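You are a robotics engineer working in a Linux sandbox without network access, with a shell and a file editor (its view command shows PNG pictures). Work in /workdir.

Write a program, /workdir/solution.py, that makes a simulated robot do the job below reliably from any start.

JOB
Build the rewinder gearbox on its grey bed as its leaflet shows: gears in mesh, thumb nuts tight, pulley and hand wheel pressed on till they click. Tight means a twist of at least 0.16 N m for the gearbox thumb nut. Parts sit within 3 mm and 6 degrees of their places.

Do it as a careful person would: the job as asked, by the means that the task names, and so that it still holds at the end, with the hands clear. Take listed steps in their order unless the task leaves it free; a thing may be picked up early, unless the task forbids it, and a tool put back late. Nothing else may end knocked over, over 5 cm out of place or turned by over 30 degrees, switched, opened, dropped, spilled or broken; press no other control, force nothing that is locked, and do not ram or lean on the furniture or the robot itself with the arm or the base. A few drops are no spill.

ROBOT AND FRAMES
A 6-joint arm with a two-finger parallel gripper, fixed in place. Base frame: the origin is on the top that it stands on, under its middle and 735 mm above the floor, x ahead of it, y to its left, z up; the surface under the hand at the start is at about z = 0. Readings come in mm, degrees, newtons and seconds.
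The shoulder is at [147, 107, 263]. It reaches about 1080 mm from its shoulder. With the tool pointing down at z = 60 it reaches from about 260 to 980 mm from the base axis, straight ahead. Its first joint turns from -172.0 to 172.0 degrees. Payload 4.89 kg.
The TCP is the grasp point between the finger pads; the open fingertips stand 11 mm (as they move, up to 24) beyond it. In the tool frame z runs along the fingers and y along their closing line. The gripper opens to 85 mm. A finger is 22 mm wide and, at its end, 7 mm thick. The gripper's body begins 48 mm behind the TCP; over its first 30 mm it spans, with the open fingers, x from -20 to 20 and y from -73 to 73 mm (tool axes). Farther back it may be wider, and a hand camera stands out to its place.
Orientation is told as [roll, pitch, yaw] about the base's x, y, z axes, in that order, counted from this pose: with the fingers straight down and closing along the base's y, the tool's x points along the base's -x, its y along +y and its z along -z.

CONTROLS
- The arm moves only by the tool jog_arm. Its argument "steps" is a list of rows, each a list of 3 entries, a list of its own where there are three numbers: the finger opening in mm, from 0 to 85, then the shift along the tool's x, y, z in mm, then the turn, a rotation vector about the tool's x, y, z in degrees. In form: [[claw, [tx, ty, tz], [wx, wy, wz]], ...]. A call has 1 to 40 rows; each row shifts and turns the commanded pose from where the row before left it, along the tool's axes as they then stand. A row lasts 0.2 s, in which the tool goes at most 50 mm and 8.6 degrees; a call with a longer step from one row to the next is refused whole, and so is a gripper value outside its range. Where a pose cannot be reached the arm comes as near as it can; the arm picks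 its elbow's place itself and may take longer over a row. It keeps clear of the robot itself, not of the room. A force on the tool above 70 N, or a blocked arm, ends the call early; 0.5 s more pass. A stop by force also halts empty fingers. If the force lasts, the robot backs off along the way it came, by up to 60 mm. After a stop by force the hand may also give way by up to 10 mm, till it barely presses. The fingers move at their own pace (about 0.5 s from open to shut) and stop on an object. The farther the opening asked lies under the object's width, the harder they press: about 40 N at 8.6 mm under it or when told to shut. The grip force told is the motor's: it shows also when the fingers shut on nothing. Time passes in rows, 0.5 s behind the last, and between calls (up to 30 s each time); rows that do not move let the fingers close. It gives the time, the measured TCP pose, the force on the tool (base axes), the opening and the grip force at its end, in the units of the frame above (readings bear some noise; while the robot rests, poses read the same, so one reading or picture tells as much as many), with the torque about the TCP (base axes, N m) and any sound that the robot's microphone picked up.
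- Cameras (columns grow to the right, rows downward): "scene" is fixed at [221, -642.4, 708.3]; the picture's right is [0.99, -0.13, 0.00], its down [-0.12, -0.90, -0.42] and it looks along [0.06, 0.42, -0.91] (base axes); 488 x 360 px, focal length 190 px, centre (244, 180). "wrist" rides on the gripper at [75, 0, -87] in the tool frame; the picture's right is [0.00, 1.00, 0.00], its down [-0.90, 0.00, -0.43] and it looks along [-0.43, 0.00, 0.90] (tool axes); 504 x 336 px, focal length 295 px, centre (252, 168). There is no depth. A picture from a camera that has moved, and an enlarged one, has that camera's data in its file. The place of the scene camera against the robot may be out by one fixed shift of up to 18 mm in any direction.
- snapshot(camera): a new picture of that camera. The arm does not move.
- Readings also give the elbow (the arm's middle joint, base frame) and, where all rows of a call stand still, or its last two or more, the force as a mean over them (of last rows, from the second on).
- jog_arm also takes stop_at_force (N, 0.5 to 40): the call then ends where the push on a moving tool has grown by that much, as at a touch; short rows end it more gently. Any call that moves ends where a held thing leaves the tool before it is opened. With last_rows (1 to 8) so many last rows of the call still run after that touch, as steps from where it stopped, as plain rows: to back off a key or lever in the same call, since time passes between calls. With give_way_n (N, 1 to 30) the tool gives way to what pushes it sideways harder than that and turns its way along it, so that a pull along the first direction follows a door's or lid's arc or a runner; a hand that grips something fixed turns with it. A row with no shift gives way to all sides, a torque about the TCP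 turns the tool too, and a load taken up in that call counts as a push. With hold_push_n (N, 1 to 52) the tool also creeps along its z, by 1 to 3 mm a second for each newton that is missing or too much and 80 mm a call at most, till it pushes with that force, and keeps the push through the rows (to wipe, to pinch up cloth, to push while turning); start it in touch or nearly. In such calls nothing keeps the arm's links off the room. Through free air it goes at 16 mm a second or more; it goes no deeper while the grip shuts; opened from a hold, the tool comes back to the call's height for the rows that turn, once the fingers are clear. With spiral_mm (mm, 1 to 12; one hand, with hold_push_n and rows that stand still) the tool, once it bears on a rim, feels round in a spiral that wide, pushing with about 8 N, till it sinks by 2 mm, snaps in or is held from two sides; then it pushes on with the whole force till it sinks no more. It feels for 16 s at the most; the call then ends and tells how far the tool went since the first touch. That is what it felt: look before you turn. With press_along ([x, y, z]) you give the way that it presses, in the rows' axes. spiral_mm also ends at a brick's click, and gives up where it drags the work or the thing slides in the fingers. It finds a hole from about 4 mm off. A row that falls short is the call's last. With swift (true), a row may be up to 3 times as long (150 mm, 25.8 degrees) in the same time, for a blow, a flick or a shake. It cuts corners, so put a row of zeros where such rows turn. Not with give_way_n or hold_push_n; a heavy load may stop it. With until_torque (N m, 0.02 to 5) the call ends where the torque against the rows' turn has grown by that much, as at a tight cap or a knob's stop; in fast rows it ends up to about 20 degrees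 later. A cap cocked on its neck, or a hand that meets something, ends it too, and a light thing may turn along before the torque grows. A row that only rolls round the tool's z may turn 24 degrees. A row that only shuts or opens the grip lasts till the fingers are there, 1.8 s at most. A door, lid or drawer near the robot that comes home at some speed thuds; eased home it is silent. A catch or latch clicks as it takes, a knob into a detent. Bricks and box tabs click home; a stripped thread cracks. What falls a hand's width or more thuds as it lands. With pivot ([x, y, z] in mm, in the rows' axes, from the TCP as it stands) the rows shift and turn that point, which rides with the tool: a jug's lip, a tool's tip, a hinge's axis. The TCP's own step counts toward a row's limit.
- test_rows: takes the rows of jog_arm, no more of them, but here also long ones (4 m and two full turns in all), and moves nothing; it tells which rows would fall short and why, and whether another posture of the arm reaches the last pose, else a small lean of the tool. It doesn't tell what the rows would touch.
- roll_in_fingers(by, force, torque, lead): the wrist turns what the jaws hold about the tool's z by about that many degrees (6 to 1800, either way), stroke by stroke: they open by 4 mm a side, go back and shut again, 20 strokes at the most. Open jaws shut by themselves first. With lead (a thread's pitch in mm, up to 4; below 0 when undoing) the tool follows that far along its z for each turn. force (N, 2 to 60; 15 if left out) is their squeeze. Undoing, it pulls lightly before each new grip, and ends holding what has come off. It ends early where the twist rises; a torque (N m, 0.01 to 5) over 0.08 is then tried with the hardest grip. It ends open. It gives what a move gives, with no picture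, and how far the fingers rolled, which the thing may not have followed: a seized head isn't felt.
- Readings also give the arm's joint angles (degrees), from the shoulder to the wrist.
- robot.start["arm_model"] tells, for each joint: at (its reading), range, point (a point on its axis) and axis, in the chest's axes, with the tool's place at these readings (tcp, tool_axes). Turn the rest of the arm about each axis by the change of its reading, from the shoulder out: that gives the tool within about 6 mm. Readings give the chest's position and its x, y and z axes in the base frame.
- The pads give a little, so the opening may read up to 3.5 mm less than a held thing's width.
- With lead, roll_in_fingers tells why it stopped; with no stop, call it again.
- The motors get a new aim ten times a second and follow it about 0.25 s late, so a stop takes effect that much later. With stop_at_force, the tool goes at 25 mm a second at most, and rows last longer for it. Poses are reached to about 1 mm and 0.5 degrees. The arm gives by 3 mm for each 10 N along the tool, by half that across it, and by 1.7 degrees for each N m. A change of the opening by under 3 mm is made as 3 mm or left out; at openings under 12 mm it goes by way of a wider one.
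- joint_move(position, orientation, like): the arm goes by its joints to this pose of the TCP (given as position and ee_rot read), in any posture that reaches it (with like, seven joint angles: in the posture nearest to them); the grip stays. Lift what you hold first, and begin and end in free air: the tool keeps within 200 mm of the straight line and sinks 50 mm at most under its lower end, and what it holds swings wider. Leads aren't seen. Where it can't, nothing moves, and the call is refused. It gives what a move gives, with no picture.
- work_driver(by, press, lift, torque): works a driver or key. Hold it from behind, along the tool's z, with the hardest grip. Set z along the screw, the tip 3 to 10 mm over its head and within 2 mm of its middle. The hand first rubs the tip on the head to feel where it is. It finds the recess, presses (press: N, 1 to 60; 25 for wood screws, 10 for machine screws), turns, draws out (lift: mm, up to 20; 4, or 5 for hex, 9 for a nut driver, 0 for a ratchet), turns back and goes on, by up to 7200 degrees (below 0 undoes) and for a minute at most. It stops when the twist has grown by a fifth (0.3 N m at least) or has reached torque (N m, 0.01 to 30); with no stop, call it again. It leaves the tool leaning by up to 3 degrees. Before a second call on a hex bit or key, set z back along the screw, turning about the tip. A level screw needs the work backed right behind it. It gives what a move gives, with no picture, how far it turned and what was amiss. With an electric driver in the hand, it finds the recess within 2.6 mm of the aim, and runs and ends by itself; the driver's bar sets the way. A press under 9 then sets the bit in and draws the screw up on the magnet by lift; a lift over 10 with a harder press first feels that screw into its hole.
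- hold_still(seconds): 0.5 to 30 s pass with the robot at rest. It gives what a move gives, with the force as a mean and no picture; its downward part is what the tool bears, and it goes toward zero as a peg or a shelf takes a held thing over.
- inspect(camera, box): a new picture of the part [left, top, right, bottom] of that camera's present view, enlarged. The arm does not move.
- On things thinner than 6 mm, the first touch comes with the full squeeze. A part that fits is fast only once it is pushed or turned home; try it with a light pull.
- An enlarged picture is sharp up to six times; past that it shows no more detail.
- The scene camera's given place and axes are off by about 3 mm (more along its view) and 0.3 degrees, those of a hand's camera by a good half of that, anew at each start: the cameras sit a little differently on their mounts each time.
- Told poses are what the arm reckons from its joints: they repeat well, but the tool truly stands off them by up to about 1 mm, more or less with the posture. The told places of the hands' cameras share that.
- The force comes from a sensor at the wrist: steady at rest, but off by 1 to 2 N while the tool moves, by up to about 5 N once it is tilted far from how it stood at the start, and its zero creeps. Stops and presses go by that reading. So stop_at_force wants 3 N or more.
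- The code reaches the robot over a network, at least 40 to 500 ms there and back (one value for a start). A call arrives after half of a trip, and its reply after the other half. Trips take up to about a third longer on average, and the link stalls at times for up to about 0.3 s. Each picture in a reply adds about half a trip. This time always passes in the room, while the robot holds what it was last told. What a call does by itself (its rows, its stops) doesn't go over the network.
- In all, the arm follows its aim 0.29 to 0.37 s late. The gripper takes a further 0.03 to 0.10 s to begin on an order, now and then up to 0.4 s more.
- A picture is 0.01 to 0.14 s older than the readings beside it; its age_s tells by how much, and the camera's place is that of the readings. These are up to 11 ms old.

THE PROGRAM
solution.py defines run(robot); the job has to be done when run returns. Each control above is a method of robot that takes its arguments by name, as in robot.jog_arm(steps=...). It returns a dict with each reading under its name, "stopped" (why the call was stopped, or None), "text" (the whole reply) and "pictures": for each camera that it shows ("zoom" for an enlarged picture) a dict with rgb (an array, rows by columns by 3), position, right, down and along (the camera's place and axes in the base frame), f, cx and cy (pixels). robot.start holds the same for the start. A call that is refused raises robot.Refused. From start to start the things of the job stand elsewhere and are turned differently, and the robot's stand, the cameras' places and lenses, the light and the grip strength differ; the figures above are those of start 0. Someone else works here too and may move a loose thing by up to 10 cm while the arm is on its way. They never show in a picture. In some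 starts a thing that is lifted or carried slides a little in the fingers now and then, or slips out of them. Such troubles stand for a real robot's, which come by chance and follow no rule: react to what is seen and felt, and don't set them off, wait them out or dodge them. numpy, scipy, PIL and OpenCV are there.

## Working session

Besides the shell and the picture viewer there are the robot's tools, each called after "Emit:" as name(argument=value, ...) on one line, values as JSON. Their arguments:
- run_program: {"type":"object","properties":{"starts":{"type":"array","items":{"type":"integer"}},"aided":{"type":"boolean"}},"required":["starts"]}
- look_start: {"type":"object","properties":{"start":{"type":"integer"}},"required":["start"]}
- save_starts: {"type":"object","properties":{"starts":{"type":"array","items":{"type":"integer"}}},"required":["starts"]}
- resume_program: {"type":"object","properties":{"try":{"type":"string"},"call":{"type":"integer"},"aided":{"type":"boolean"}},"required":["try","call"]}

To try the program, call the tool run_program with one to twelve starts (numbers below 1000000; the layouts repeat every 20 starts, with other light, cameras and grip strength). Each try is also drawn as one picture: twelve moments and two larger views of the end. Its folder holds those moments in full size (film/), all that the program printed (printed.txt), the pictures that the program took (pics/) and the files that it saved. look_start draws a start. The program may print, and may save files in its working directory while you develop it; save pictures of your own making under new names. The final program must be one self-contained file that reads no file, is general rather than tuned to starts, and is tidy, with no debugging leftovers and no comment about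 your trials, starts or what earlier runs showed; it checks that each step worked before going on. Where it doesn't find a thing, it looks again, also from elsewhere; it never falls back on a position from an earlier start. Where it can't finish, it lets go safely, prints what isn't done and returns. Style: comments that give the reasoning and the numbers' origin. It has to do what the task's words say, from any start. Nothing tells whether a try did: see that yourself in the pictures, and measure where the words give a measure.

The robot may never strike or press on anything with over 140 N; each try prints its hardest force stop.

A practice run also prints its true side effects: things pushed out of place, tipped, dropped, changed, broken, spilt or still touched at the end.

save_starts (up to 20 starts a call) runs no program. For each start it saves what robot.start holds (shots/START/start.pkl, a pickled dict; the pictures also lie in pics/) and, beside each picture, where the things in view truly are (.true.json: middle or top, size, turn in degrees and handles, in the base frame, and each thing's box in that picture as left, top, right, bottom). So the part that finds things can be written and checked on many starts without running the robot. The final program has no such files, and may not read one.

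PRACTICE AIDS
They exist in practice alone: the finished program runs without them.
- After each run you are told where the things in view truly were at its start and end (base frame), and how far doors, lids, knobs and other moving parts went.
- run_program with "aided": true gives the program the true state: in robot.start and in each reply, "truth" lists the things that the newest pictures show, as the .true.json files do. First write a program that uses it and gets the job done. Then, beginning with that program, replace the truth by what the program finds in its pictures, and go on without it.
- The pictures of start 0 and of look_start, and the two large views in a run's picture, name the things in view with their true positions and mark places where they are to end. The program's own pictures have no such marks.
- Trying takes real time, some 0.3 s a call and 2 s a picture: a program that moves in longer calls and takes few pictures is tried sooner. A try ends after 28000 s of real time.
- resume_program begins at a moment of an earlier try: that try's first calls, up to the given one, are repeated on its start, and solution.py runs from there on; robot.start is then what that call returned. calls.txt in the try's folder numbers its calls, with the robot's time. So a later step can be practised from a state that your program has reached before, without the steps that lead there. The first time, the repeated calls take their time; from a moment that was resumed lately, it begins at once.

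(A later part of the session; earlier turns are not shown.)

```bash
cd /workdir && cat src/g_move.py
```

```text
# ---------------------------------------------------------------- getting about and looking round

class Scout:
    """Moves the hand safely over the bench, and keeps the record of what stands on it."""

    def __init__(self, robot):
        self.robot = robot
        self.arm = Arm(robot)
        self.eye = Eye(self.arm)
        self.bench = None
        self.part, self.held = None, None       # the part in the fingers, and its pose in the tool's axes
        self.bias = None                        # how the picture at the grasp differed from that pose
        self.misses = []                        # (colour, place) where a close look showed no such part

    @property
    def load(self):
        return None if self.part is None else self.held.out(self.part.kind.corners)

    def carrying_height(self):
        """Hand and load pass 12 mm over the studs and all parts."""
        return 12 + max([STUD_TOP] + [part.points[:, 2].max() for part in self.bench.parts if part is not self.part])

    def above(self, tool):
        points = hand_corners(tool, self.arm.claw)
        if self.part is not None:
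            points = np.concatenate([points, tool.out(self.load)])
        return tool.raised(max(0.0, self.carrying_height() - points[:, 2].min()))

    def routes(self, start, end):
        """Ways from start to end, the plain ones first: each end may first draw back from the leaflet,
        or toward the bed, before the hand turns."""
        bed = self.bench.bed
        detours = [[NONE, -80 * bed.R[:, 1], 0.4 * at_height(bed.out([0, -60, 0]) - pose.p, 0), -170 * bed.R[:, 1]]
                   for pose in (start, end)]
        for top in (0, 220, 320):
            for i, j in sorted(itertools.product(range(4), repeat=2), key=sum):
                a, b = start.shifted(detours[0][i]), end.shifted(detours[1][j])
                a, b = (pose.raised(max(0.0, top - pose.p[2])) for pose in (a, b))
                for arc in (False, True):
                    yield between(start, a) + between(a, b, arc) + between(b, end)

    def travel(self, goal):
        """Straight up, over everything or round it, and straight down to the goal."""
        arm = self.arm
        start, end = self.above(arm.aim), self.above(goal)
        points = self.bench.points(self.part)
        points = points[points[:, 2] > 70]

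        def room(pose):
            return self.bench.room(pose, arm.claw, points, self.load)

        wanted = min(11.0, room(start), room(end)) - 1
        for route in itertools.islice((r for r in self.routes(start, end) if all(room(p) > wanted for p in r)), 8):
            poses = between(arm.aim, start) + [start] + route + [end] + between(end, goal)
            if arm.allows(poses):
                return arm.move(poses)
        raise NoWay("there is no clear way for the arm")

    # ---- the bed

    def spot_bed_from_above(self):
        """Looks outward from high up and near the robot's column, where the hand meets nothing."""
        arm = self.arm
        arm.go(Pose(at_height(arm.aim.p, max(400.0, arm.aim.p[2])), arm.aim.R))
        first = heading(arm.pose.p - SHOULDER)
        for offset in (0, -25, 25, -50, 50, -80, 80):
            azimuth = first + offset
            for radius, lean in ((340, -8), (400, 0)):
                poses = between(arm.aim, Pose(at_height(SHOULDER + radius * along(azimuth), 400), tool_axes(azimuth, lean)), True)
                if abs(azimuth) < 100 and arm.allows(poses):
                    arm.move(poses)
                    view = self.eye.wide()
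                    self.eye.wood = wood_chroma(view)
                    bed = None if self.eye.wood is None else spot_bed(view, self.eye.wood)
                    if bed is not None:
                        yield bed
                        arm.go(Pose(at_height(arm.aim.p, 400), arm.aim.R))
                    break

    def measure_bed(self, bed):
        """Pictures of the four holes with the hand turned all round and once leaning give the bed's
        place and the camera's true mount. None if they don't agree."""
        arm, eye, views = self.arm, self.eye, []
        swing = Posture(Pose(bed.p, DOWN)).swing
        for roll, z, lean in ((0, 210, 0), (-70, 130, 0), (-140, 130, 0), (-70, 150, 22),
                              (0, 130, 0), (70, 130, 0), (140, 130, 0), (70, 190, 0)):
            R = tool_axes(swing - roll, lean)
            sight = R @ about_y(-17) @ UP       # the middle of the picture's part over the fingers
            camera = R @ MOUNT.p
            pose = Pose(at_height(bed.p, BED_TOP) + sight * (z + camera[2] - BED_TOP) / sight[2] - camera, R)
            if not views:
                arm.move(between(arm.aim, Pose(at_height(pose.p, 400), R), True))
            if not arm.allows(between(arm.aim, pose)):
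                continue
            arm.go(pose)
            if not views:       # a bed that was cut off in the overview may be out by a hole or two
                wide = eye.wide()
                contrast, bed = max((hole_contrast(wide, bed @ Pose([u, 0, 0]), 14, 5) for u in range(-72, 73, 18)), key=lambda k: k[0])
                if contrast < 0.2:
                    return None
            views.append(eye.close(bed.out([[u, 0, BED_TOP] for u in HOLES]), 32))
        for _ in range(2):
            bed, error = calibrate(eye, views, bed)
        if error > 0.5:
            eye.mount = MOUNT
            return None
        return bed if np.median([label_side(view, bed) for view in views]) > 0 else bed @ Pose(NONE, about_z(180))

    # ---- the loose parts

    def stations(self, cells):
        """Poses for overviews, 45 mm higher than the leaflet, and which of the cells each one shows
        within 39 degrees of the vertical."""
        bench, options = self.bench, []
        for radius, lean in ((300, 22), (420, 22), (540, 22), (650, 22), (720, 12), (800, 0), (860, -8)):
            for azimuth in np.arange(-100, 101, 3000 / radius):
                pose = Pose(at_height(SHOULDER + radius * along(azimuth), 310), tool_axes(azimuth, lean))
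                behind = bench.bed.into([pose.p, *arm_spine(pose)[:19]])[:, 1].max()
                if Posture(pose).reachable(10) and behind < (bench.wall or 340) - 100:
                    view = self.eye.blind(pose)
                    options.append((pose, view.shows(cells, 15) & (unit(view.camera.p - cells)[:, 2] > 0.78)))
        return options

    def overviews(self, cells):
        """Pictures in which each of these cells shows twice, as far as the arm can manage it."""
        self.arm.claw = 85.0
        options, wanted, views = self.stations(cells), np.full(len(cells), 2), []
        while options:
            gains = np.array([(wanted[shown] ** 2).sum() for _, shown in options])
            if gains.max() < 6:
                break
            pose, shown = options.pop(int(np.argmax(gains / [600 + apart(k[0].p, self.arm.pose.p) for k in options])))
            try:
                if self.bench.wall is None:
                    poses = between(self.arm.aim, pose, True)
                    if not self.arm.allows(poses):
                        continue
                    self.arm.move(poses)
                else:
                    self.travel(pose)
            except NoWay:
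                continue
            views.append(self.eye.wide())
            wanted[shown] = np.maximum(wanted[shown] - 1, 0)
            options = [k for k in options if apart(k[0].p, pose.p) > 90]
        return views

    def hide_known(self, view):
        """Leaves the fingers, the leaflet and the gearbox out of all searches in this picture."""
        built = [part.pose.out(solid.corners) for part in self.bench.parts if part.fitted for solid in part.kind.solids]
        view.open = open_pixels(view, self.bench.hulls + built)
        return view

    def take_stock(self, views, inside):
        """Replaces the record of the loose parts in a region by what these pictures show."""
        bench = self.bench
        views = [self.hide_known(view) for view in views]
        bench.parts = [part for part in bench.parts if part.fitted or not inside(part.pose.p)]
        found = [Part(kind, pose.raised(bench.bed.p[2]), score) for kind in LOOSE_KINDS
                 for score, pose in sightings(views, kind, inside) if score > 0.42 and inside(pose.p)]
        for part in sorted(found, key=lambda k: -k.score):
            if not any(part.overlaps(other) for other in bench.parts if not other.fitted):
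                bench.parts.append(part)
                if part.kind is RACK:
                    bench.parts = [k for k in bench.parts if k.fitted or k.kind is not SHAFT or not k.overlaps(part)]
                    bench.parts += [Part(SHAFT, part.pose @ Pose([x, 0, RACK_FLOOR]), part.score) for x in RACK_HOLES]

    def survey(self):
        """Looks over all of the bench that the arm can reach."""
        bench, bed = self.bench, self.bench.bed
        cells = level_grid(bed @ Pose([0, -50, 0]), 560, 320, 40).reshape(-1, 3)
        reach, q = np.hypot(*(cells - SHOULDER)[:, :2].T), bed.into(cells)
        views = self.overviews(cells[(reach > 170) & (reach < 1020) & ((np.abs(q[:, 0]) > 200) | (q[:, 1] < 150))])
        if bench.wall is None:
            score, leaflet = find_leaflet([self.hide_known(view) for view in views], bed)
            if score < 0.3:
                raise Trouble("the leaflet was not found")
            bench.add_leaflet(leaflet)
        self.take_stock(views, lambda p: apart(p, SHOULDER) < 1060 and (np.abs(bed.into(p)[:2]) < [620, 440]).all())
        bench.map_clutter(views)

    def look_round(self, place, radius=170.0):
        cells = level_grid(Pose(at_height(place, 0)), radius, radius, 30).reshape(-1, 3)
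        cells = cells[np.hypot(*(cells - place)[:, :2].T) < radius]
        self.take_stock(self.overviews(cells), lambda p: apart(p, place) < radius)

    def find_everything(self):
        for rough in self.spot_bed_from_above():
            bed = self.measure_bed(rough)
            if bed is not None:
                self.bench = Bench(bed)
                self.arm.go(Pose(at_height(self.arm.aim.p, 310), self.arm.aim.R))
                return self.survey()
        raise Trouble("the bed was not found")
```

```bash
cd /workdir && cat src/h_grip.py src/i_job.py; cat dev/z_run.py dev/rec.py dev/build.py
```

```text
# ---------------------------------------------------------------- picking up and setting down

SPARE = 12.0        # the fingers open this much wider than a part to get round it
SQUEEZE = 10.0      # and ask for this much less to hold it, which gives their full 40 N


def grasp_pose(part, R):
    """The tool's pose to grip a standing part. The more it leans, the nearer to the part's axis goes
    the fingertips' lower corner, so that the pads still get its whole height."""
    kind, side = part.kind, 1.0 if R[2, 0] >= 0 else -1.0
    corner = part.pose.p + UP * kind.tips - side * 11 * math.exp(-5 * abs(R[2, 0])) * unit(at_height(R[:, 0], 0))
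    return Pose(corner - R @ [-11 * side, 0, tip_reach(kind.width)], R)


class Hand(Scout):
    """Picks parts up and lets them go."""

    def way_out(self, part, grasp, points, least):
        """Poses from the grasp up to carrying height that all have more than the least room: straight
        up, or else felt out step by step on the record. None if there are none."""
        bench, gap = self.bench, part.kind.width + SPARE
        load = (grasp.inverse() @ part.pose).out(part.kind.corners)
        way = [grasp.raised(dz) for dz in np.linspace(0, self.carrying_height() - part.pose.p[2], 8)]
        if all(bench.room(pose, gap, points) > least for pose in way):
            return way

        def merit(pose):
            room, lowest = bench.room(pose, gap, points, load), pose.out(load)[:, 2].min()
            if room < least or lowest < 2 or clearance(pose, gap, part.points) < 1.5:
                return -math.inf
            return min(room, 14) + 0.3 * min(lowest, self.carrying_height() + 5) - 0.05 * apart(pose.p, bench.bed.p)

        way, dice = [grasp], np.random.default_rng(0)
        for count in range(30):
            size = min(1.0, 0.4 + 0.2 * count)
            steps = [Pose(way[-1].p + 12 * size * unit(dice.normal([0, 0, 0.5])), turn(dice.normal(0, 2 * size, 3)) @ way[-1].R)
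                     for _ in range(40)]
            way.append(max(steps, key=merit))
            if merit(way[-1]) == -math.inf:
                return None
            if way[-1].out(load)[:, 2].min() > self.carrying_height() and bench.room(way[-1], gap, points, load) > 10:
                return way
        return None

    def plan_grasp(self, part):
        """The way out from the grasp that has most room round it: upright if that can be done, else
        leaning as little as will do. The record errs by some 4 mm on the safe side, hence the last resort."""
        bench, gap = self.bench, part.kind.width + SPARE
        points = bench.points_near(part.pose.p, part)
        clutter = bench.clutter[np.hypot(*(bench.clutter - part.pose.p)[:, :2].T) < 160]
        options = []
        for least, step, leans in ((0.5, 10, (0,)), (2, 10, (10, -10, 20, -20)), (2, 6, range(-36, 65, 6)), (-1, 0, ()), (-5, 0, ())):
            for lean in leans:
                for yaw in heading(part.pose.R[:, 0]) + np.arange(0, 360, part.kind.period or step):
                    grasp = grasp_pose(part, tool_axes(yaw, lean))
                    if Posture(grasp).reachable(3) and bench.room(grasp, gap, points) > -5:
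                        rooms = [bench.room(grasp.raised(dz), gap, points) for dz in (0, 25, 60, 100)]
                        merit = min(rooms[0], 8) + 0.5 * np.clip(min(rooms), -20, 10) - 0.12 * abs(lean)
                        merit += 0.2 * np.clip(clearance(grasp, gap, clutter), -20, 10) - abs(Posture(grasp).roll) / 100
                        options.append((merit, rooms[0], grasp))
            for _, _, grasp in sorted((k for k in options if k[1] > least), key=lambda k: -k[0])[:8]:
                way = self.way_out(part, grasp, points, least)
                if way is not None and self.can_stand(way[::-3] + [grasp]):
                    return way
        raise NoWay(f"the fingers can't get round the {part.kind.name}")

    def viewpoint(self, part, way):
        """A pose over the way's end from which the camera looks down on the part steeply."""
        points = self.bench.points_near(part.pose.p, part)
        for z, shift in ((200, 40), (200, 0), (160, 20)):
            pose = Pose(at_height(way[-1].p, max(z, way[-1].p[2])) - shift * at_height(way[-1].R[:, 0], 0), way[-1].R)
            if (all(self.bench.room(pose.toward(way[-1], share), 85, points) > 8 for share in (0, 0.5, 1))
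                    and self.eye.blind(pose).shows(part.points, 8).mean() > 0.9):
                return pose
        return way[-1]

    def can_stand(self, poses):
        """Whether the robot's own check passes these poses, whatever it says of the way there."""
        way = between(self.arm.aim, poses[0], True)[::4] + poses
        short = self.robot.test_rows(steps=self.arm.rows(way)).get("would fall short", "")
        return all(int(row) <= len(way) - len(poses) for row in re.findall(r"\d+", short.split("(")[0]))

    def strange_near(self, view, place):
        """Whether something with a part's colour lies within 60 mm of the place that is not on record."""
        known = hull_mask(view, [k.pose.out(solid.corners) for k in self.bench.parts for solid in k.kind.solids])
        known = cv2.dilate(known, np.ones((2 * math.ceil(9 * view.scale(place)) + 1,) * 2, np.uint8))
        painted = np.max([paint(view, colour) for colour in PAINTS], 0) * self.hide_known(view).open > 0.7
        strange = cv2.erode((painted & (known == 0)).astype(np.uint8), np.ones((3, 3), np.uint8))
        return (strange * hull_mask(view, [circle(60, 0, 20) + at_height(place, 0)])).sum() > 50 * view.scale(place) ** 2

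    def measure(self, part, way):
        """Fits the part in a picture from the viewpoint and in one from just outside of the grasp,
        which also tells the spacers apart. Tells whether it was there in both."""
        arm, kind = self.arm, part.kind
        kinds = SPACERS if kind in SPACERS else [kind]
        shape = kinds[-1].points[kinds[-1].points[:, 2] > kind.height - 45]
        freedom = ON_BENCH + (YAW_FREE if kind.period else [])
        far, fits = self.eye.close(part.pose.out(shape), 10), {}
        for k in kinds:
            turns = (-3, -1.5, 0, 1.5, 3) if kind.period else (0,)
            pose, score = max((slide(far, k.outline, part.pose @ Pose(NONE, about_z(a)), 9) for a in turns), key=lambda f: f[1])
            log('  far', k.name, pose.p, round(score, 2))
            if score > 0.3:
                fits[k] = refine([far], k.outline, pose, freedom)[0]
        if not fits:
            return False
        pose = fits.get(kind, next(iter(fits.values())))
        way = [k.shifted(pose.p - part.pose.p) for k in way]
        outside = [k for k in way if clearance(k, 0.0, pose.out(shape)) > 12] or way[-1:]
        arm.claw = kind.width + SPARE
        arm.move(between(arm.aim, outside[-1]) + outside[::-1])
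        near, best = self.eye.close(pose.out(shape), 8), 0.3
        for k, first in fits.items():
            second, score = slide(near, k.outline, first, 3.5)
            if score > best:
                second = refine([near], k.outline, second, freedom)[0]
                best, part.kind, part.pose, part.score = score, k, meeting(far, first, near, second, k.height), 1.0
            log('  near', k.name, second.p - first.p, part.pose.p, round(score, 2))
        return best > 0.3

    def grip(self, part, way):
        """Goes in round the part along the way, shuts the fingers and takes it out. Tells whether they got it."""
        arm, kind = self.arm, part.kind
        twist = about_z(wrap(heading(part.pose.R[:, 0]) - heading(way[0].R[:, 0]), 180) if kind.period else 0.0)
        grasp = grasp_pose(part, twist @ way[0].R)
        way = [Pose(k.p + grasp.p - way[0].p, twist @ k.R) for k in way]
        here = int(np.argmin([np.linalg.norm(k.p - arm.aim.p) for k in way]))
        arm.go(way[here])
        if kind.tips < 1:       # the bench is felt, as the pictures give its height only to a millimetre
            arm.feel(grasp.raised(-4), 5, way[:here][::-1])
            arm.go(arm.aim.raised(tip_reach(kind.width) - tip_reach(kind.width + SPARE) + kind.tips))
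        else:
            arm.feel(grasp, 7, way[1:here][::-1])
        if np.linalg.norm(arm.pose.p - grasp.p) < 4:
            arm.set_claw(max(0.0, kind.width - SQUEEZE))
            if abs(arm.gap - kind.width) < 3.0:
                held = arm.pose.inverse() @ part.pose
                self.part, self.held = part, Pose(held.p * [1, 0, 1], held.R)       # the pads centre it
                seen = self.see_hold()
                self.bias = self.held.inverse() @ seen if np.linalg.norm(seen.p - self.held.p) < 2.5 else Pose(NONE)
            else:
                arm.set_claw(kind.width + SPARE)
        arm.move([k for k in way if k.p[2] > arm.aim.p[2] + 2] or way[-1:])
        return self.part is not None

    def see_hold(self):
        """The held part's pose in the tool's axes, as a picture gives it."""
        arm, kind = self.arm, self.part.kind
        pose, (x, y, z) = arm.pose @ self.held, arm.pose.R.T
        view = self.eye.close(pose.out(kind.points[np.abs(kind.points[:, 0]) < 60]), 7)
        found, score = slide(view, kind.outline, pose, 6, np.array([x, y]))
        found, share = refine([view], kind.outline, found, [(3 * x, NONE), (0.5 * y, NONE), (3 * z, NONE), (NONE, 2 * y)], (5, 4, 3, 2, 2))
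        log('  seehold', round(score, 2), round(share, 2))
        return arm.pose.inverse() @ found if score > 0.3 else self.held

    def check_hold(self):
        """Parts may slide in the fingers. The fit's own error is known from the picture at the grasp."""
        if self.arm.gap < self.part.kind.width - 4.5:
            raise Slipped("it is no longer in the fingers")
        seen = self.see_hold()
        if seen is not self.held:
            seen = seen @ self.bias.inverse()
            log('  hold', seen.p - self.held.p, turn_of(seen.R @ self.held.R.T)[1].round(1), 'bias', self.bias.p)
            self.held = seen

    def carry_pose(self, foot, yaw):
        """The tool's pose that has the held part upright with its foot there, and the camera at that yaw."""
        up = self.held.R[:, 2]
        R = tool_axes(yaw, math.degrees(math.atan2(up[0], -up[2])))
        return Pose(foot - R @ self.held.p, R)

    def let_go(self):
        part, arm = self.part, self.arm
        part.pose = arm.pose @ self.held
        self.part = None
        arm.set_claw(part.kind.width + SPARE)
        return part

    def set_down(self):
        """Stands the held part on the nearest free spot where the hand can take it upright."""
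        bench, arm, kind = self.bench, self.arm, self.part.kind
        spots = bench.cells[bench.bare]
        taken = np.concatenate([bench.points(self.part), bench.cells[~bench.bare]])
        spots = spots[cKDTree(taken[:, :2]).query(spots[:, :2])[0] > kind.radius + 32]
        yaw = heading(-arm.pose.R[:, 0])
        for spot in sorted(spots, key=lambda p: apart(p, self.part.pose.p)):
            upright = Pose(at_height(spot, 30), tool_axes(heading(spot - SHOULDER)))
            if not all(Posture(upright.raised(dz)).reachable(25) for dz in (0, 120)):
                continue
            points = bench.points_near(spot, self.part)
            for change in (0, 30, -30, 60, -60, 90, -90):
                goal = self.carry_pose(at_height(spot, bench.bed.p[2]), yaw + change)
                if min(bench.room(pose, kind.width + SPARE, points) for pose in (upright, goal, goal.raised(50), self.above(goal))) > 8:
                    self.travel(goal.raised(12))
                    self.check_hold()
                    arm.feel(self.carry_pose(at_height(spot, -5), yaw + change), 5)
                    part = self.let_go()
                    part.pose = Pose(at_height(part.pose.p, bench.bed.p[2]), about_z(heading(part.pose.R[:, 0])))
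                    return
        raise NoWay(f"there is no free spot to stand the {kind.name} on")

    def candidates(self, kind):
        """The parts on record that may be of this kind, the likeliest first."""
        def doubts(part):
            return sum(colour == part.kind.colour and apart(place, part.pose.p) < 12 for colour, place in self.misses)

        parts = [k for k in self.bench.parts if not k.fitted and doubts(k) < 2
                 and (k.kind is kind or kind in SPACERS and k.kind in SPACERS and k.score < 1)]
        return sorted(parts, key=lambda k: 0.3 * doubts(k) + 0.015 * abs(k.kind.height - kind.height) - k.score)

    def pick(self, kind):
        """Finds a loose part of that kind and takes it, upright unless it is a shaft."""
        surveys, checked = 0, False
        for _ in range(14):
            if not self.candidates(kind):
                if surveys == 2:
                    break
                surveys += 1
                self.misses.clear()
                self.survey()
                continue
            part = self.candidates(kind)[0]
            place = part.pose.p
            way = self.plan_grasp(part)
            grasp, look = way[0], self.viewpoint(part, way)
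            log('PICK', kind.name, place, 'lean', round(math.degrees(math.asin(grasp.R[2, 0]))), 'yaw', round(heading(-grasp.R[:, 0])), 'n', len(way))
            self.robot.tag = kind.name + ' look'
            self.arm.claw = kind.width + SPARE if look is way[-1] else 85.0
            self.travel(look)
            if not checked and self.strange_near(self.eye.wide(), place):
                log('STRANGE')
                checked = True
                self.look_round(place)
            elif not self.measure(part, way):
                log('MISSING')
                self.misses.append((kind.colour, place))
                self.look_round(place)
            elif part.kind is not kind:
                continue
            elif not self.grip(part, way):
                log('NO GRIP')
                self.look_round(place)
            elif kind is not SHAFT and abs(grasp.R[2, 0]) > 0.05:
                self.set_down()
            else:
                return
        raise Trouble(f"no {kind.name} could be found and picked up")


# ---------------------------------------------------------------- the job

SHAFT_FOOT, SHAFT_TOP = 6.0, 78.0
COVER_FOOT = BED_TOP + PILLAR.height
NUT_FOOT = COVER_FOOT + COVER.height
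HUB_TOP, WHEEL_FOOT = 92.0, 81.0
NUT_TWIST = 0.24


class Step:
    """A part and where it goes: along the bed, the height of what it has to get over, and of its seat."""

    def __init__(self, kind, u, entry, seat):
        self.kind, self.u, self.entry, self.seat = kind, u, entry, seat


# The leaflet's order. Each gear stands on its spacer.
STEPS = ([Step(SHAFT, u, BED_TOP, SHAFT_FOOT) for u in HOLES]
         + [Step(spacer, u, SHAFT_TOP, BED_TOP) for u, spacer in zip(HOLES, SPACERS)]
         + [Step(gear, u, SHAFT_TOP, BED_TOP + spacer.height) for u, gear, spacer in zip(HOLES, GEARS, SPACERS)]
         + [Step(PILLAR, u, STUD_TOP, BED_TOP) for u in STUDS]
         + [Step(COVER, 0.0, HUB_TOP, COVER_FOOT)]
         + [Step(NUT, u, STUD_TOP, NUT_FOOT) for u in STUDS]
         + [Step(PULLEY, HOLES[0], HUB_TOP, WHEEL_FOOT), Step(HAND_WHEEL, HOLES[3], HUB_TOP, WHEEL_FOOT)])


class Job(Hand):

    def foot_height(self):
        return self.bench.bed.into((self.arm.pose @ self.held).p)[2]

    def over(self, step, z, yaw, offset=NONE):
        return self.carry_pose(self.bench.bed.out(np.array([step.u, 0, z]) + offset), yaw)

    def plan_yaw(self, step):
        """The hand's yaw with most room at the part's seat, also for twisting it a little."""
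        bench, gap = self.bench, step.kind.width + SPARE
        points, options = bench.points_near(bench.bed.p, self.part), []
        for yaw in heading(bench.bed.R[:, 0]) + np.arange(0, 360, step.kind.period or 15):
            poses = [self.over(step, step.seat + dz, yaw + twist) for dz, twist in ((0, -6), (0, 6), (30, 0), (70, 0))]
            room = min(bench.room(pose, gap, points) for pose in poses)
            options.append((min(room, 10) - abs(Posture(poses[-1]).roll) / 200, yaw, room))
        log('PUT', step.kind.name, step.u, max(options))
        return max(options)[1]

    def lower(self, step, yaw, depth):
        """Threads the held part on till its foot is down at that depth. Tells whether it got there."""
        arm = self.arm
        twist = 0.0
        for attempt in range(7):
            arm.feel(self.over(step, depth - 4, yaw + twist), min(7 + 3 * attempt, 16))
            foot = self.foot_height()
            log('  foot', self.bench.bed.into((arm.pose @ self.held).p) - [step.u, 0, depth], 'F', self.bench.bed.R.T @ arm.force)
            if foot < depth + 2.0:
                return True
            if foot > step.entry - 2.5:
                if attempt > 1:
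                    return False
                arm.jog(arm.still(3), hold_push_n=8, spiral_mm=4, press_along=(arm.pose.R.T @ -UP).tolist())
            elif step.kind in GEARS:
                # It stands on its neighbour's teeth, which are 15 degrees apart.
                twist = (5, -5, 9, -9, 2.5, -2.5, 7)[attempt]
                arm.go(self.over(step, foot + 2.5, yaw + twist))
        return False

    def tighten(self):
        arm = self.arm
        for _ in range(6):
            reply = arm.take(self.robot.roll_in_fingers(by=1800, force=15, torque=NUT_TWIST, lead=1.0))
            arm.claw = arm.gap
            log('  ROLL', reply['stopped'], self.foot_height())
            if reply["stopped"]:
                break
        self.let_go()

    def press(self, step, part):
        arm, bench = self.arm, self.bench
        arm.go(self.above(arm.aim))
        arm.set_claw(0.0)
        top = bench.bed.out([step.u, 0, step.seat + 14 + tip_reach(0)])
        arm.go(Pose(at_height(top, arm.aim.p[2]), arm.aim.R))
        for force in (12, 24, 34, 40):
            if "snap" in " ".join(arm.heard):
                break
            arm.feel(Pose(top - 16 * UP, arm.aim.R), force)
            log('  PRESS', force, arm.pose.p[2] - top[2], arm.heard)

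    def seen_in_place(self, step):
        arm, kind = self.arm, step.kind
        pose = self.bench.bed @ Pose([step.u, 0, step.seat])
        arm.go(self.above(arm.aim))
        self.robot.tag = kind.name + ' check'
        view = self.eye.close(pose.out(kind.points), 8)
        found, score = slide(view, kind.outline, pose, 3)
        log('  seen', self.bench.bed.R.T @ (found.p - pose.p), round(score, 2), truth_of(self, kind, pose))
        return score > 0.3

    def fit(self, step):
        arm, kind = self.arm, step.kind
        self.pick(kind)
        yaw = self.plan_yaw(step)
        self.travel(self.over(step, step.entry + 6, yaw))
        self.robot.tag = kind.name + ' over'
        arm.heard.clear()
        for _ in range(3):
            self.check_hold()
            arm.go(self.over(step, step.entry + 4, yaw))
            if self.lower(step, yaw, step.seat + (7 if kind is NUT else 1.5 if kind in (PULLEY, HAND_WHEEL) else 0)):
                break
            arm.go(Pose(at_height(arm.aim.p, self.over(step, step.entry + 6, yaw).p[2]), arm.aim.R))
        else:
            raise Trouble(f"the {kind.name} does not go on")
        part = self.part
        if kind is NUT:
            self.tighten()
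        else:
            self.let_go()
        part.pose, part.fitted = self.bench.bed @ Pose([step.u, 0, step.seat]), True
        if kind in (PULLEY, HAND_WHEEL):
            self.press(step, part)
        self.seen_in_place(step)

    def build(self):
        self.find_everything()
        log('BED', self.bench.bed.p, heading(self.bench.bed.R[:, 0]), [(k.kind.name[:5], round(k.score, 2)) for k in self.bench.parts])
        for step in STEPS:
            for _ in range(4):
                try:
                    self.fit(step)
                    break
                except Slipped:
                    part, self.part = self.part, None
                    log('SLIP', step.kind.name, self.arm.pose.p, 'from', part.pose.p)
                    self.bench.parts.remove(part)
                    self.robot.tag = 'slip'
                    place = self.arm.pose.p
                    self.arm.claw = 85.0
                    self.look_round(place)
                    log('  AFTER', truth_of(self, step.kind, None))
            else:
                raise Trouble("slips")
NAMES = {'steel shaft': SHAFT, 'short gear spacer': SPACERS[0], 'medium gear spacer': SPACERS[1], 'long gear spacer': SPACERS[2], 'extra long gear spacer': SPACERS[3],
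         'purple gear wheel': PURPLE, 'green gear wheel': GREEN, 'yellow gear wheel': YELLOW, 'orange gear wheel': ORANGE, 'cover pillar': PILLAR, 'gearbox cover': COVER,
         'gearbox thumb nut': NUT, 'belt pulley': PULLEY, 'hand wheel': HAND_WHEEL}
def truth_of(job, kind, pose):
    bed = job.bench.bed
    if pose is None:
        return sorted({(tuple(t['centre']), t['tilt']) for T in job.robot.seen[-4:] for t in T or [] if NAMES.get(t['name']) is kind})
    return [((bed.R.T @ (t['centre'] - pose.p)).round().tolist(), t['tilt']) for t in job.robot.seen[-1] or [] if NAMES.get(t['name']) is kind and apart(t['centre'], pose.p) < 15]
def run(robot):
    robot = Rec(robot); job = Job(robot)
    try:
        job.build(); print('done')
    except Exception as e:
        print(repr(e)); log(traceback.format_exc())
    robot.save(mount=(job.eye.mount.p, job.eye.mount.R), wood=job.eye.wood, **(dict(bed=(job.bench.bed.p, job.bench.bed.R)) if job.bench else {}))
# ---- dev recorder
import pickle, sys, time, traceback
np.set_printoptions(precision=2, suppress=True, linewidth=170)
LOGF = open('dev.txt', 'w')
def log(*a):
    print(*a, file=LOGF, flush=True)
class Rec:
    def __init__(s, robot):
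        s.r = robot; s.start = robot.start; s.Refused = robot.Refused; s.n = 0; s.last = robot.start; s.pics = []; s.tag = ''; s.truth = {}
        s.seen = [robot.start.get('truth')]
        if 'wrist' not in (s.start.get('pictures') or {}): s.start = dict(s.start, pictures=robot.snapshot(camera='wrist')['pictures'])
    def __getattr__(s, name):
        f = getattr(s.r, name)
        def call(**k):
            r = f(**k); s.n += 1
            if 'position' in r:
                s.last = r
                o = {a: b for a, b in k.items() if a != 'steps'}
                log(f"  #{s.n} {name} {len(k.get('steps', []))}r {o or ''} t={r['clock']:.0f} p={r['position']} rot={r['ee_rot']} F={r['contact_force']} T={r['wrist_torque']} gap={r['finger_gap']}/{r['finger_force']}", (r['stopped'] or '')[:90],
                    *[f'{a}={r[a]}' for a in r if a not in ('stopped', 'text', 'clock', 'position', 'ee_rot', 'contact_force', 'wrist_torque', 'finger_gap', 'finger_force', 'joint angles', 'elbow', 'chest position', 'chest axes', 'pictures', 'truth', "joints allow a turn about the tool's z of")])
            for cam, p in (r.get('pictures') or {}).items():
                q = dict(p); q['rgb'] = cv2.imencode('.png', np.asarray(p['rgb'], np.uint8))[1]
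                s.pics.append(dict(n=s.n, tag=s.tag, pic=q, pos=s.last['position'], gap=s.last['finger_gap'], truth=r.get('truth'), cam=cam))
                if r.get('truth'): s.seen.append(r['truth'])
                log(f'  #{s.n} {name} {s.tag}')
            return r
        return call
    def save(s, **extra):
        pickle.dump(dict(pics=s.pics, truth0=s.start.get('truth'), **extra), open('log.pkl', 'wb'))
import glob,sys
src=''.join(open(f).read() for f in sorted(glob.glob('/workdir/src/[a-y]_*.py')))
for a in sys.argv[1:]:
    src+='\n\n'+open(f'/workdir/dev/{a}.py').read()
open('/workdir/solution.py','w').write(src)
compile(src,'solution.py','exec'); print(len(src.splitlines()),'lines')
```

```bash
cd /workdir && python dev/build.py rec z_run && cat dev/lg.py dev/pm.py && ls runs
```

```text
1632 lines
import sys,glob,re
pat=sys.argv[2] if len(sys.argv)>2 else '.'
for f in sorted(glob.glob(f'/workdir/runs/{sys.argv[1]}*/dev.txt'),key=lambda f:int(re.search(r'start(\d+)',f)[1])):
    print('==',f.split('/')[-2])
    for l in open(f):
        if not l.startswith('  #') and re.search(pat,l): print(re.sub(r' +',' ',l.rstrip().replace('np.float64',''))[:200])
import sys; sys.path.insert(0,'/workdir/dev')
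from dl import *
import re
d=loadrec(sys.argv[1]); pat=sys.argv[2]; cols=int(sys.argv[3]); sc=float(sys.argv[4]); lo,hi=(map(int,sys.argv[5].split('-')) if len(sys.argv)>5 else (0,99999))
ims=[]
for v in d['views']:
    if re.search(pat,v.tag) and lo<=v.n<=hi:
        im=bgr(v,1.25); cv2.putText(im,f'{v.n} {v.tag}',(3,22),0,0.4/sc if sc<0.8 else 0.5,(0,255,255),2 if sc<0.6 else 1); ims.append(im)
print(len(ims)); mont(ims[:60],cols,sc)
002_start1
003_start5
004_start5
005_start5
006_start5
007_start5
008_start0
008_start15
008_start19
008_start9
009_start0
009_start5
010_start0
011_start0
012_start0
012_start1
012_start2
012_start3
012_start4
012_start5
012_start6
012_start7
012_start8
012_start9
013_start10
013_start11
013_start12
013_start13
013_start14
013_start15
013_start16
013_start17
013_start18
013_start19
014_start5
015_start5
016_start5
017_start5
018_start5
019_start0
020_start15
021_start15
```

Emit:
run_program(starts=[0,1,2,3], aided=true)

```text
start 0: the program ran to its end; ended at 962 s after 521 calls; force stops 0; side effects: none; picture: runs/022_start0/film.png
truly, at the start (base frame, mm): purple gear wheel middle [677.0, -606.0, 31.0], turned 49.0 degrees; green gear wheel middle [337.0, -111.0, 10.0], turned -48.0 degrees; yellow gear wheel middle [763.0, -530.0, 10.0], turned 40.0 degrees; steel shaft middle [504.0, -245.0, 40.0], turned -17.0 degrees; orange gear wheel middle [384.0, -25.0, 16.0], turned -109.0 degrees; cover pillar middle [683.0, -460.0, 25.0], turned -88.0 degrees; cover pillar middle [540.0, -615.0, 25.0], turned 13.0 degrees; gearbox cover middle [409.0, -528.0, 4.0], turned -70.0 degrees; gearbox thumb nut middle [478.0, -443.0, 7.0], turned 23.0 degrees; gearbox thumb nut middle [875.0, -353.0, 7.0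], turned -139.0 degrees; belt pulley middle [619.0, -326.0, 7.0], turned 21.0 degrees; hand wheel middle [599.0, -676.0, 19.0], turned 119.0 degrees; gearbox leaflet middle [686.0, -181.0, 133.0], turned -44.0 degrees; shaft rack middle [455.0, -230.0, 10.0], turned -17.0 degrees
truly, at the end (base frame, mm): purple gear wheel middle [484.0, -336.0, 61.0], turned 42.0 degrees; steel shaft middle [535.0, -387.0, 42.0], turned -13.0 degrees; green gear wheel middle [510.0, -362.0, 50.0], turned -41.0 degrees; steel shaft middle [510.0, -362.0, 42.0], turned -14.0 degrees; yellow gear wheel middle [535.0, -388.0, 60.0], turned 40.0 degrees; orange gear wheel middle [561.0, -413.0, 76.0], turned -145.0 degrees; gearbox cover middle [523.0, -374.0, 75.0], turned -45.0 degrees; gearbox thumb nut middle [594.0, -445.0, 86.0], turned -150.0 degrees; belt pulley middle [484.0, -336.0, 88.0], turned -96.0 degrees; hand wheel middle [561.0, -413.0, 100.0], turned 131.0 degrees; shaft rack middle [455.0, -230.0, 10.0], turned -17.0 degrees; gearbox leaflet middle [683.0, -180.0, 133.0], turned -45.0 degrees; black lead plug middle [828.0, -691.0, 6.0], turned -45.0 degrees; black motor lead middle [774.0, -771.0, 2.0]; black lead plug middle [854.0, -718.0, 6.0], turned -45.0 degrees
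truly, parts that move: brown flat box lid flap turns from 90 (shut) to 0 (open) degrees: 0 at the start, 0 to 0 on the way, 0 at the end; brown flat box right lid wing turns from 90 (shut) to 0 (open) degrees: 0 at the start, 0 to 0 on the way, 0 at the end
done

start 1: the program ran to its end; ended at 374 s after 276 calls; force stops 0; side effects: none; picture: runs/022_start1/film.png
truly, at the start (base frame, mm): steel shaft middle [478.0, -23.0, 40.0], turned -50.0 degrees; purple gear wheel middle [418.0, -376.0, 31.0], turned -115.0 degrees; steel shaft middle [500.0, -49.0, 40.0], turned -50.0 degrees; medium gear spacer middle [293.0, -189.0, 9.0], turned 115.0 degrees; green gear wheel middle [535.0, 50.0, 10.0], turned 109.0 degrees; steel shaft middle [522.0, -75.0, 40.0], turned -50.0 degrees; long gear spacer middle [767.0, -252.0, 14.0], turned 54.0 degrees; yellow gear wheel middle [745.0, -419.0, 10.0], turned 9.0 degrees; steel shaft middle [544.0, -101.0, 40.0], turned -50.0 degrees; extra long gear spacer middle [329.0, -86.0, 19.0], turned -147.0 degrees; orange gear wheel middle [461.0, -170.0, 16.0], turned 158.0 degrees; cover pillar middle [846.0, -382.0, 25.0], turned -138.0 degrees; cover pillar middle [811.0, -307.0, 25.0], turned 143.0 degrees; gearbox cover middle [490.0, -299.0, 4.0], turned 135.0 degrees; gearbox thumb nut middle [610.0, -414.0, 7.0], turned 174.0 degrees; belt pulley middle [671.0, -193.0, 7.0], turned 98.0 degrees
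truly, at the end (base frame, mm): steel shaft middle [667.0, -307.0, 42.0], turned -76.0 degrees; purple gear wheel middle [418.0, -376.0, 31.0], turned -115.0 degrees; steel shaft middle [642.0, -281.0, 42.0], turned -76.0 degrees; green gear wheel middle [535.0, 50.0, 10.0], turned 109.0 degrees; yellow gear wheel middle [745.0, -419.0, 10.0], turned 9.0 degrees; steel shaft middle [591.0, -230.0, 42.0], turned -56.0 degrees; extra long gear spacer middle [329.0, -86.0, 19.0], turned -147.0 degrees; orange gear wheel middle [461.0, -170.0, 16.0], turned 158.0 degrees; cover pillar middle [846.0, -382.0, 25.0], turned -138.0 degrees; cover pillar middle [811.0, -307.0, 25.0], turned 143.0 degrees; gearbox cover middle [490.0, -299.0, 4.0], turned 135.0 degrees; gearbox thumb nut middle [610.0, -414.0, 7.0], turned 174.0 degrees; gearbox thumb nut middle [903.0, -378.0, 7.0], turned 101.0 degrees; belt pulley middle [671.0, -193.0, 7.0], turned 98.0 degrees; hand wheel middle [1028.0, -340.0, 19.0], turned 155.0 degrees; gearbox leaflet middle [822.0, -107.0, 133.0], turned -42.0 degrees
NoWay("the fingers can't get round the short spacer")

start 2: the program ran to its end; ended at 89 s after 71 calls; force stops 0; side effects: none; picture: runs/022_start2/film.png
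truly, at the start (base frame, mm): steel shaft middle [323.0, -113.0, 40.0], turned -37.0 degrees; short gear spacer middle [460.0, -224.0, 4.0], turned -60.0 degrees; purple gear wheel middle [729.0, -635.0, 31.0], turned 55.0 degrees; steel shaft middle [350.0, -134.0, 40.0], turned -37.0 degrees; medium gear spacer middle [323.0, -358.0, 9.0], turned 126.0 degrees; green gear wheel middle [253.0, -395.0, 10.0], turned -52.0 degrees; steel shaft middle [378.0, -154.0, 40.0], turned -37.0 degrees; long gear spacer middle [290.0, -342.0, 14.0], turned 117.0 degrees; yellow gear wheel middle [863.0, -432.0, 10.0], turned 83.0 degrees; steel shaft middle [405.0, -174.0, 40.0], turned -37.0 degrees; extra long gear spacer middle [297.0, -272.0, 19.0], turned 68.0 degrees; orange gear wheel middle [257.0, -65.0, 16.0], turned 160.0 degrees; cover pillar middle [634.0, -576.0, 25.0], turned 93.0 degrees; cover pillar middle [569.0, -578.0, 25.0], turned 132.0 degrees; gearbox cover middle [429.0, -480.0, 4.0], turned -25.0 degrees; gearbox thumb nut middle [661.0, -708.0, 7.0], turned 101.0 degrees
truly, at the end (base frame, mm): steel shaft middle [323.0, -113.0, 40.0], turned -37.0 degrees; purple gear wheel middle [729.0, -635.0, 31.0], turned 55.0 degrees; steel shaft middle [350.0, -134.0, 40.0], turned -37.0 degrees; medium gear spacer middle [323.0, -358.0, 9.0], turned 126.0 degrees; green gear wheel middle [253.0, -395.0, 10.0], turned -52.0 degrees; steel shaft middle [378.0, -154.0, 40.0], turned -37.0 degrees; long gear spacer middle [290.0, -342.0, 14.0], turned 117.0 degrees; yellow gear wheel middle [863.0, -432.0, 10.0], turned 83.0 degrees; steel shaft middle [405.0, -174.0, 40.0], turned -37.0 degrees; extra long gear spacer middle [297.0, -272.0, 19.0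], turned 68.0 degrees; orange gear wheel middle [257.0, -65.0, 16.0], turned 160.0 degrees; cover pillar middle [634.0, -576.0, 25.0], turned 93.0 degrees; cover pillar middle [569.0, -578.0, 25.0], turned 132.0 degrees; gearbox cover middle [429.0, -480.0, 4.0], turned -25.0 degrees; gearbox thumb nut middle [661.0, -708.0, 7.0], turned 101.0 degrees; gearbox thumb nut middle [583.0, -290.0, 7.0], turned 50.0 degrees
Refused('row 1 steps farther than a row can; nothing moved')

start 3: the program ran to its end; ended at 1104 s after 531 calls; force stops 0; side effects: none; picture: runs/022_start3/film.png
truly, at the start (base frame, mm): purple gear wheel middle [689.0, -572.0, 31.0], turned -104.0 degrees; medium gear spacer middle [269.0, -234.0, 9.0], turned -1.0 degrees; green gear wheel middle [357.0, -392.0, 10.0], turned 61.0 degrees; yellow gear wheel middle [520.0, -616.0, 10.0], turned -57.0 degrees; steel shaft middle [462.0, -178.0, 40.0], turned -62.0 degrees; extra long gear spacer middle [581.0, -156.0, 19.0], turned 144.0 degrees; orange gear wheel middle [308.0, -67.0, 16.0], turned -45.0 degrees; cover pillar middle [785.0, -560.0, 25.0], turned -49.0 degrees; cover pillar middle [621.0, -183.0, 25.0], turned 34.0 degrees; gearbox cover middle [459.0, -321.0, 4.0], turned -49.0 degrees; gearbox thumb nut middle [440.0, -418.0, 7.0], turned 67.0 degrees; gearbox thumb nut middle [737.0, -335.0, 7.0], turned 66.0 degrees; belt pulley middle [752.0, -492.0, 7.0], turned 176.0 degrees; hand wheel middle [904.0, -365.0, 19.0], turned 118.0 degrees
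truly, at the end (base frame, mm): steel shaft middle [606.0, -317.0, 42.0], turned -63.0 degrees; green gear wheel middle [581.0, -291.0, 50.0], turned 86.0 degrees; steel shaft middle [581.0, -291.0, 42.0], turned -57.0 degrees; yellow gear wheel middle [606.0, -317.0, 60.0], turned -35.0 degrees; orange gear wheel middle [632.0, -342.0, 76.0], turned -51.0 degrees; gearbox cover middle [593.0, -304.0, 75.0], turned -45.0 degrees; gearbox thumb nut middle [664.0, -375.0, 86.0], turned -54.0 degrees; hand wheel middle [632.0, -342.0, 100.0], turned 112.0 degrees; gearbox leaflet middle [727.0, -99.0, 133.0], turned -44.0 degrees; black lead plug middle [898.0, -621.0, 6.0], turned -45.0 degrees; black motor lead middle [845.0, -700.0, 2.0]; black lead plug middle [925.0, -648.0, 6.0], turned -45.0 degrees
done
```

```bash
cd /workdir && python dev/lg.py 022_start0 'PICK|foot|seen|ROLL|PRESS|STRANGE|MISSING|NO GRIP|SLIP|AFTER|hold ' | cut -c1-150 | head -150
```

```text
== 022_start0
PICK shaft [ 505.67 -243.85 4.27] lean 0 yaw -47 n 8
 seehold 0.69 0.87
 seehold 0.76 0.89
 hold [-0.1 0.02 -0.54] -0.4 bias [ 0.75 -0.56 0.17]
 foot [0.36 0.04 1.18] F [-0.21 0.35 0.9 ]
 seen [-0.51 -0.04 0. ] 0.64 [([0.0, -0.0, 36.0], 0)]
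PICK shaft [ 473.19 -233.78 4.27] lean 0 yaw -47 n 8
 seehold 0.7 0.83
 seehold 0.76 0.89
 hold [-0.16 -0. -0.04] -0.1 bias [0.61 0.09 0.71]
 foot [ 0.12 -0.16 0.2 ] F [0.42 0. 1.2 ]
 seen [-0.62 -0. 0. ] 0.62 [([0.0, -1.0, 36.0], 0)]
PICK shaft [ 440.72 -223.71 4.27] lean 0 yaw -47 n 8
 seehold 0.71 0.86
 seehold 0.74 0.89
 hold [-0.33 -0. 0.18] -0.1 bias [0.93 0.18 1.29]
 foot [ 0.21 0.02 -0.58] F [0.63 0.5 0.9 ]
 seen [-0.07 -0.55 0. ] 0.66 [([-0.0, -1.0, 36.0], 0)]
PICK shaft [ 408.24 -213.63 4.27] lean 0 yaw -47 n 8
 seehold 0.72 0.86
 seehold 0.73 0.88
 hold [-0.06 0.02 0.18] 0.1 bias [0.29 0.3 0.88]
 foot [-0.31 -0.02 -0.26] F [ 0.5 -0.07 0.7 ]
 seen [-0.43 0.19 0. ] 0.66 [([1.0, -1.0, 36.0], 0)]
PICK short spacer [ 400.97 -370.34 0.27] lean 0 yaw -62 n 8
 seehold 0.57 0.84
 seehold 0.45 0.67
 hold [-0.26 0.05 0.27] -0.3 bias [ 0.27 0.22 -0.51]
 foot [ 0.15 -0.01 0.27] F [0.49 0.07 0.9 ]
 seen [-0.34 -0.24 0. ] 0.56 [([0.0, -0.0, 4.0], 0)]
PICK medium spacer [ 275.34 -354.41 0.27] lean 0 yaw -81 n 8
 seehold 0.55 0.79
 seehold 0.47 0.75
 hold [ 0.49 0.08 -0.94] -0.5 bias [ 0.18 0.93 -1.56]
 foot [-0.22 0.13 1.15] F [0.56 0.28 0.9 ]
 seen [-0.06 0.06 0. ] 0.55 [([0.0, -1.0, 9.0], 0)]
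PICK long spacer [ 155.45 -457.89 0.27] lean 0 yaw -92 n 8
 seehold 0.57 0.82
 seehold 0.49 0.78
 hold [ 0.25 0.02 -0.46] -0.2 bias [ 0.48 0.55 -1.47]
 foot [0.16 0.5 0.66] F [-0.64 -0.36 0.8 ]
 seen [-0.05 0.42 0. ] 0.55 [([0.0, -0.0, 14.0], 0)]
PICK extra long spacer [206.05 -76.34 0.27] lean 30 yaw -34 n 8
 seehold 0.63 0.73
 seehold 0.57 0.7
 hold [-0.06 0.04 0.05] -0.0 bias [-0.09 0.21 -0.39]
PICK extra long spacer [ 311.04 -189.67 0.27] lean 0 yaw -58 n 8
 seehold 0.51 0.73
 seehold 0.56 0.8
 hold [-0.14 -0.02 -0.01] -0.2 bias [-0.4 0.12 -1.05]
 foot [ 0.34 0.19 -0.08] F [0.78 0.07 0.9 ]
 seen [0.33 0.28 0. ] 0.6 [([1.0, -1.0, 19.0], 0)]
PICK purple gear [ 676.8 -605.74 0.27] lean 0 yaw -53 n 8
 seehold 0.63 0.69
 seehold 0.55 0.65
 hold [-0.27 0.01 0.38] 0.0 bias [-0.07 0.57 -0.46]
 foot [-0.45 0.12 -0.57] F [0.49 0.21 1.8 ]
 seen [-0.52 -0.26 0. ] 0.56 [([-0.0, -1.0, 31.0], 0)]
PICK green gear [ 338.38 -108.8 0.27] lean 0 yaw -50 n 8
 seehold 0.68 0.92
 seehold 0.69 0.98
 hold [ 0.14 -0. -0.16] 0.1 bias [-0.6 -0.23 -1.09]
 foot [ 0.89 0.16 -0.01] F [0.56 0.71 0.7 ]
 seen [ 0.65 -0.13 0. ] 0.37 [([1.0, -0.0, 10.0], 0)]
PICK yellow gear [ 764.23 -528.67 0.27] lean 0 yaw -45 n 8
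 seehold 0.74 1.0
 seehold 0.7 0.98
 hold [-0.18 0.01 0.3 ] 0.3 bias [-0.82 0.08 -1.26]
 foot [ 0.29 -0.28 0.22] F [ 1.06 -0.49 1.1 ]
 seen [ 4.49 -0.24 0. ] 0.53 [([1.0, -1.0, 10.0], 0)]
PICK orange gear [385.55 -23.31 0.27] lean 0 yaw -26 n 8
 seehold 0.49 0.61
 seehold 0.65 0.59
 hold [ 0.13 -0.03 -0.28] -0.2 bias [-0.31 -0.68 -0.5 ]
 foot [ 0.43 -0.19 0.19] F [0.42 0.14 1.1 ]
 seen [ 1.08 -0.36 0. ] 0.58 [([1.0, -1.0, 16.0], 0)]
PICK pillar [ 683.5 -458.89 0.27] lean 0 yaw -43 n 8
 seehold 0.57 0.87
 seehold 0.55 0.83
 hold [-0.16 0.04 0.02] -0.2 bias [-0.27 0.45 -1.73]
 foot [ 0.16 -0.2 0.83] F [ 0.57 -0.56 1.2 ]
 seen [-0.08 -0.79 0. ] 0.52 [([0.0, -1.0, 25.0], 0)]
PICK pillar [ 540.49 -613.55 0.27] lean 0 yaw -59 n 8
 seehold 0.63 0.83
 seehold 0.7 0.93
 hold [-0.21 -0.04 0.23] -0.0 bias [-0.54 -0.1 -1.04]
 foot [ 0.06 -0.01 -0.1 ] F [1.13 0.29 0.9 ]
 seen [-0.03 -0.2 0. ] 0.52 [([1.0, -1.0, 25.0], 0)]
PICK cover [ 409.77 -528.2 0.27] lean 0 yaw -70 n 8
 seehold 0.75 0.9
 seehold 0.68 0.89
 hold [-0.08 0.05 0.12] -0.1 bias [ 0.24 0.3 -0.91]
 foot [0.23 0.01 0.22] F [0.42 0. 1.2 ]
 seen [ 0.38 -0.38 0. ] 0.58 [([0.0, -0.0, 4.0], 0)]
PICK thumb nut [ 479.08 -441.55 0.27] lean 0 yaw 17 n 8
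 seehold 0.74 0.68
 seehold 0.85 0.62
 hold [-0.44 0.01 0.59] 0.4 bias [-0.27 -0.26 -0.36]
 foot [ 0.21 -0.27 -1.43] F [ 0.07 -0.07 5.9 ]
 ROLL None 81.97100448820213
 ROLL None 78.0659177901086
 ROLL the twist at the wrist rose to the torque asked for 77.55995595239467
 seen [ 0. -0.47 0. ] 0.82 [([0.0, -1.0, 7.0], 0)]
PICK thumb nut [ 877.17 -351.88 0.27] lean -20 yaw 79 n 13
 seehold 0.71 0.78
 seehold 0.72 0.79
 hold [ 0.17 0. -0.25] -0.1 bias [-0.48 -0.34 0.3 ]
PICK thumb nut [ 806.27 -446.05 0.27] lean 0 yaw -23 n 8
 seehold 0.9 0.56
 seehold 0.86 0.55
 hold [-0.18 -0.01 0.23] 0.0 bias [-0.6 0.8 -1.13]
 foot [ 0.4 -0.1 3.35] F [ 0.21 0.07 -0.2 ]
 foot [-0.29 0.11 -0.65] F [-0.77 -1.06 6.4 ]
 ROLL None 83.14999367495616
 ROLL None 79.85428609527419
 ROLL the twist at the wrist rose to the torque asked for 78.75044367222817
 seen [0. 0. 0.] 0.82 [([1.0, 0.0, 7.0], 0)]
PICK pulley [ 620.78 -324.82 0.27] lean 0 yaw -38 n 8
MISSING
PICK pulley [ 698. -381.73 0.27] lean 0 yaw 73 n 8
 seehold 0.51 0.66
 seehold 0.52 0.66
 hold [-0.89 -0.1 1.03] -0.8 bias [-0.49 0.94 1.78]
 foot [ 0.27 0.22 -3.53] F [ 2.62 -1.48 1.9 ]
 PRESS 12 -0.08802983522215868 []
 PRESS 24 -1.4880298352221644 ['snap']
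 seen [-0.35 -0.35 0. ] 0.53 [([-0.0, -1.0, 7.0], 0)]
PICK hand wheel [ 599.19 -674.02 0.27] lean 0 yaw -56 n 8
 seehold 0.45 0.59
 seehold 0.43 0.62
 hold [-0.15 -0.01 0.26] -0.5 bias [-0.56 0.1 -0.68]
 foot [ 0.63 0.14 -0.76] F [0.35 0.78 1.7 ]
 PRESS 12 0.21197016477783848 []
 PRESS 24 -1.2880298352221615 ['snap']
 seen [0.25 0.03 0. ] 0.5 [([1.0, -1.0, 19.0], 0)]
```

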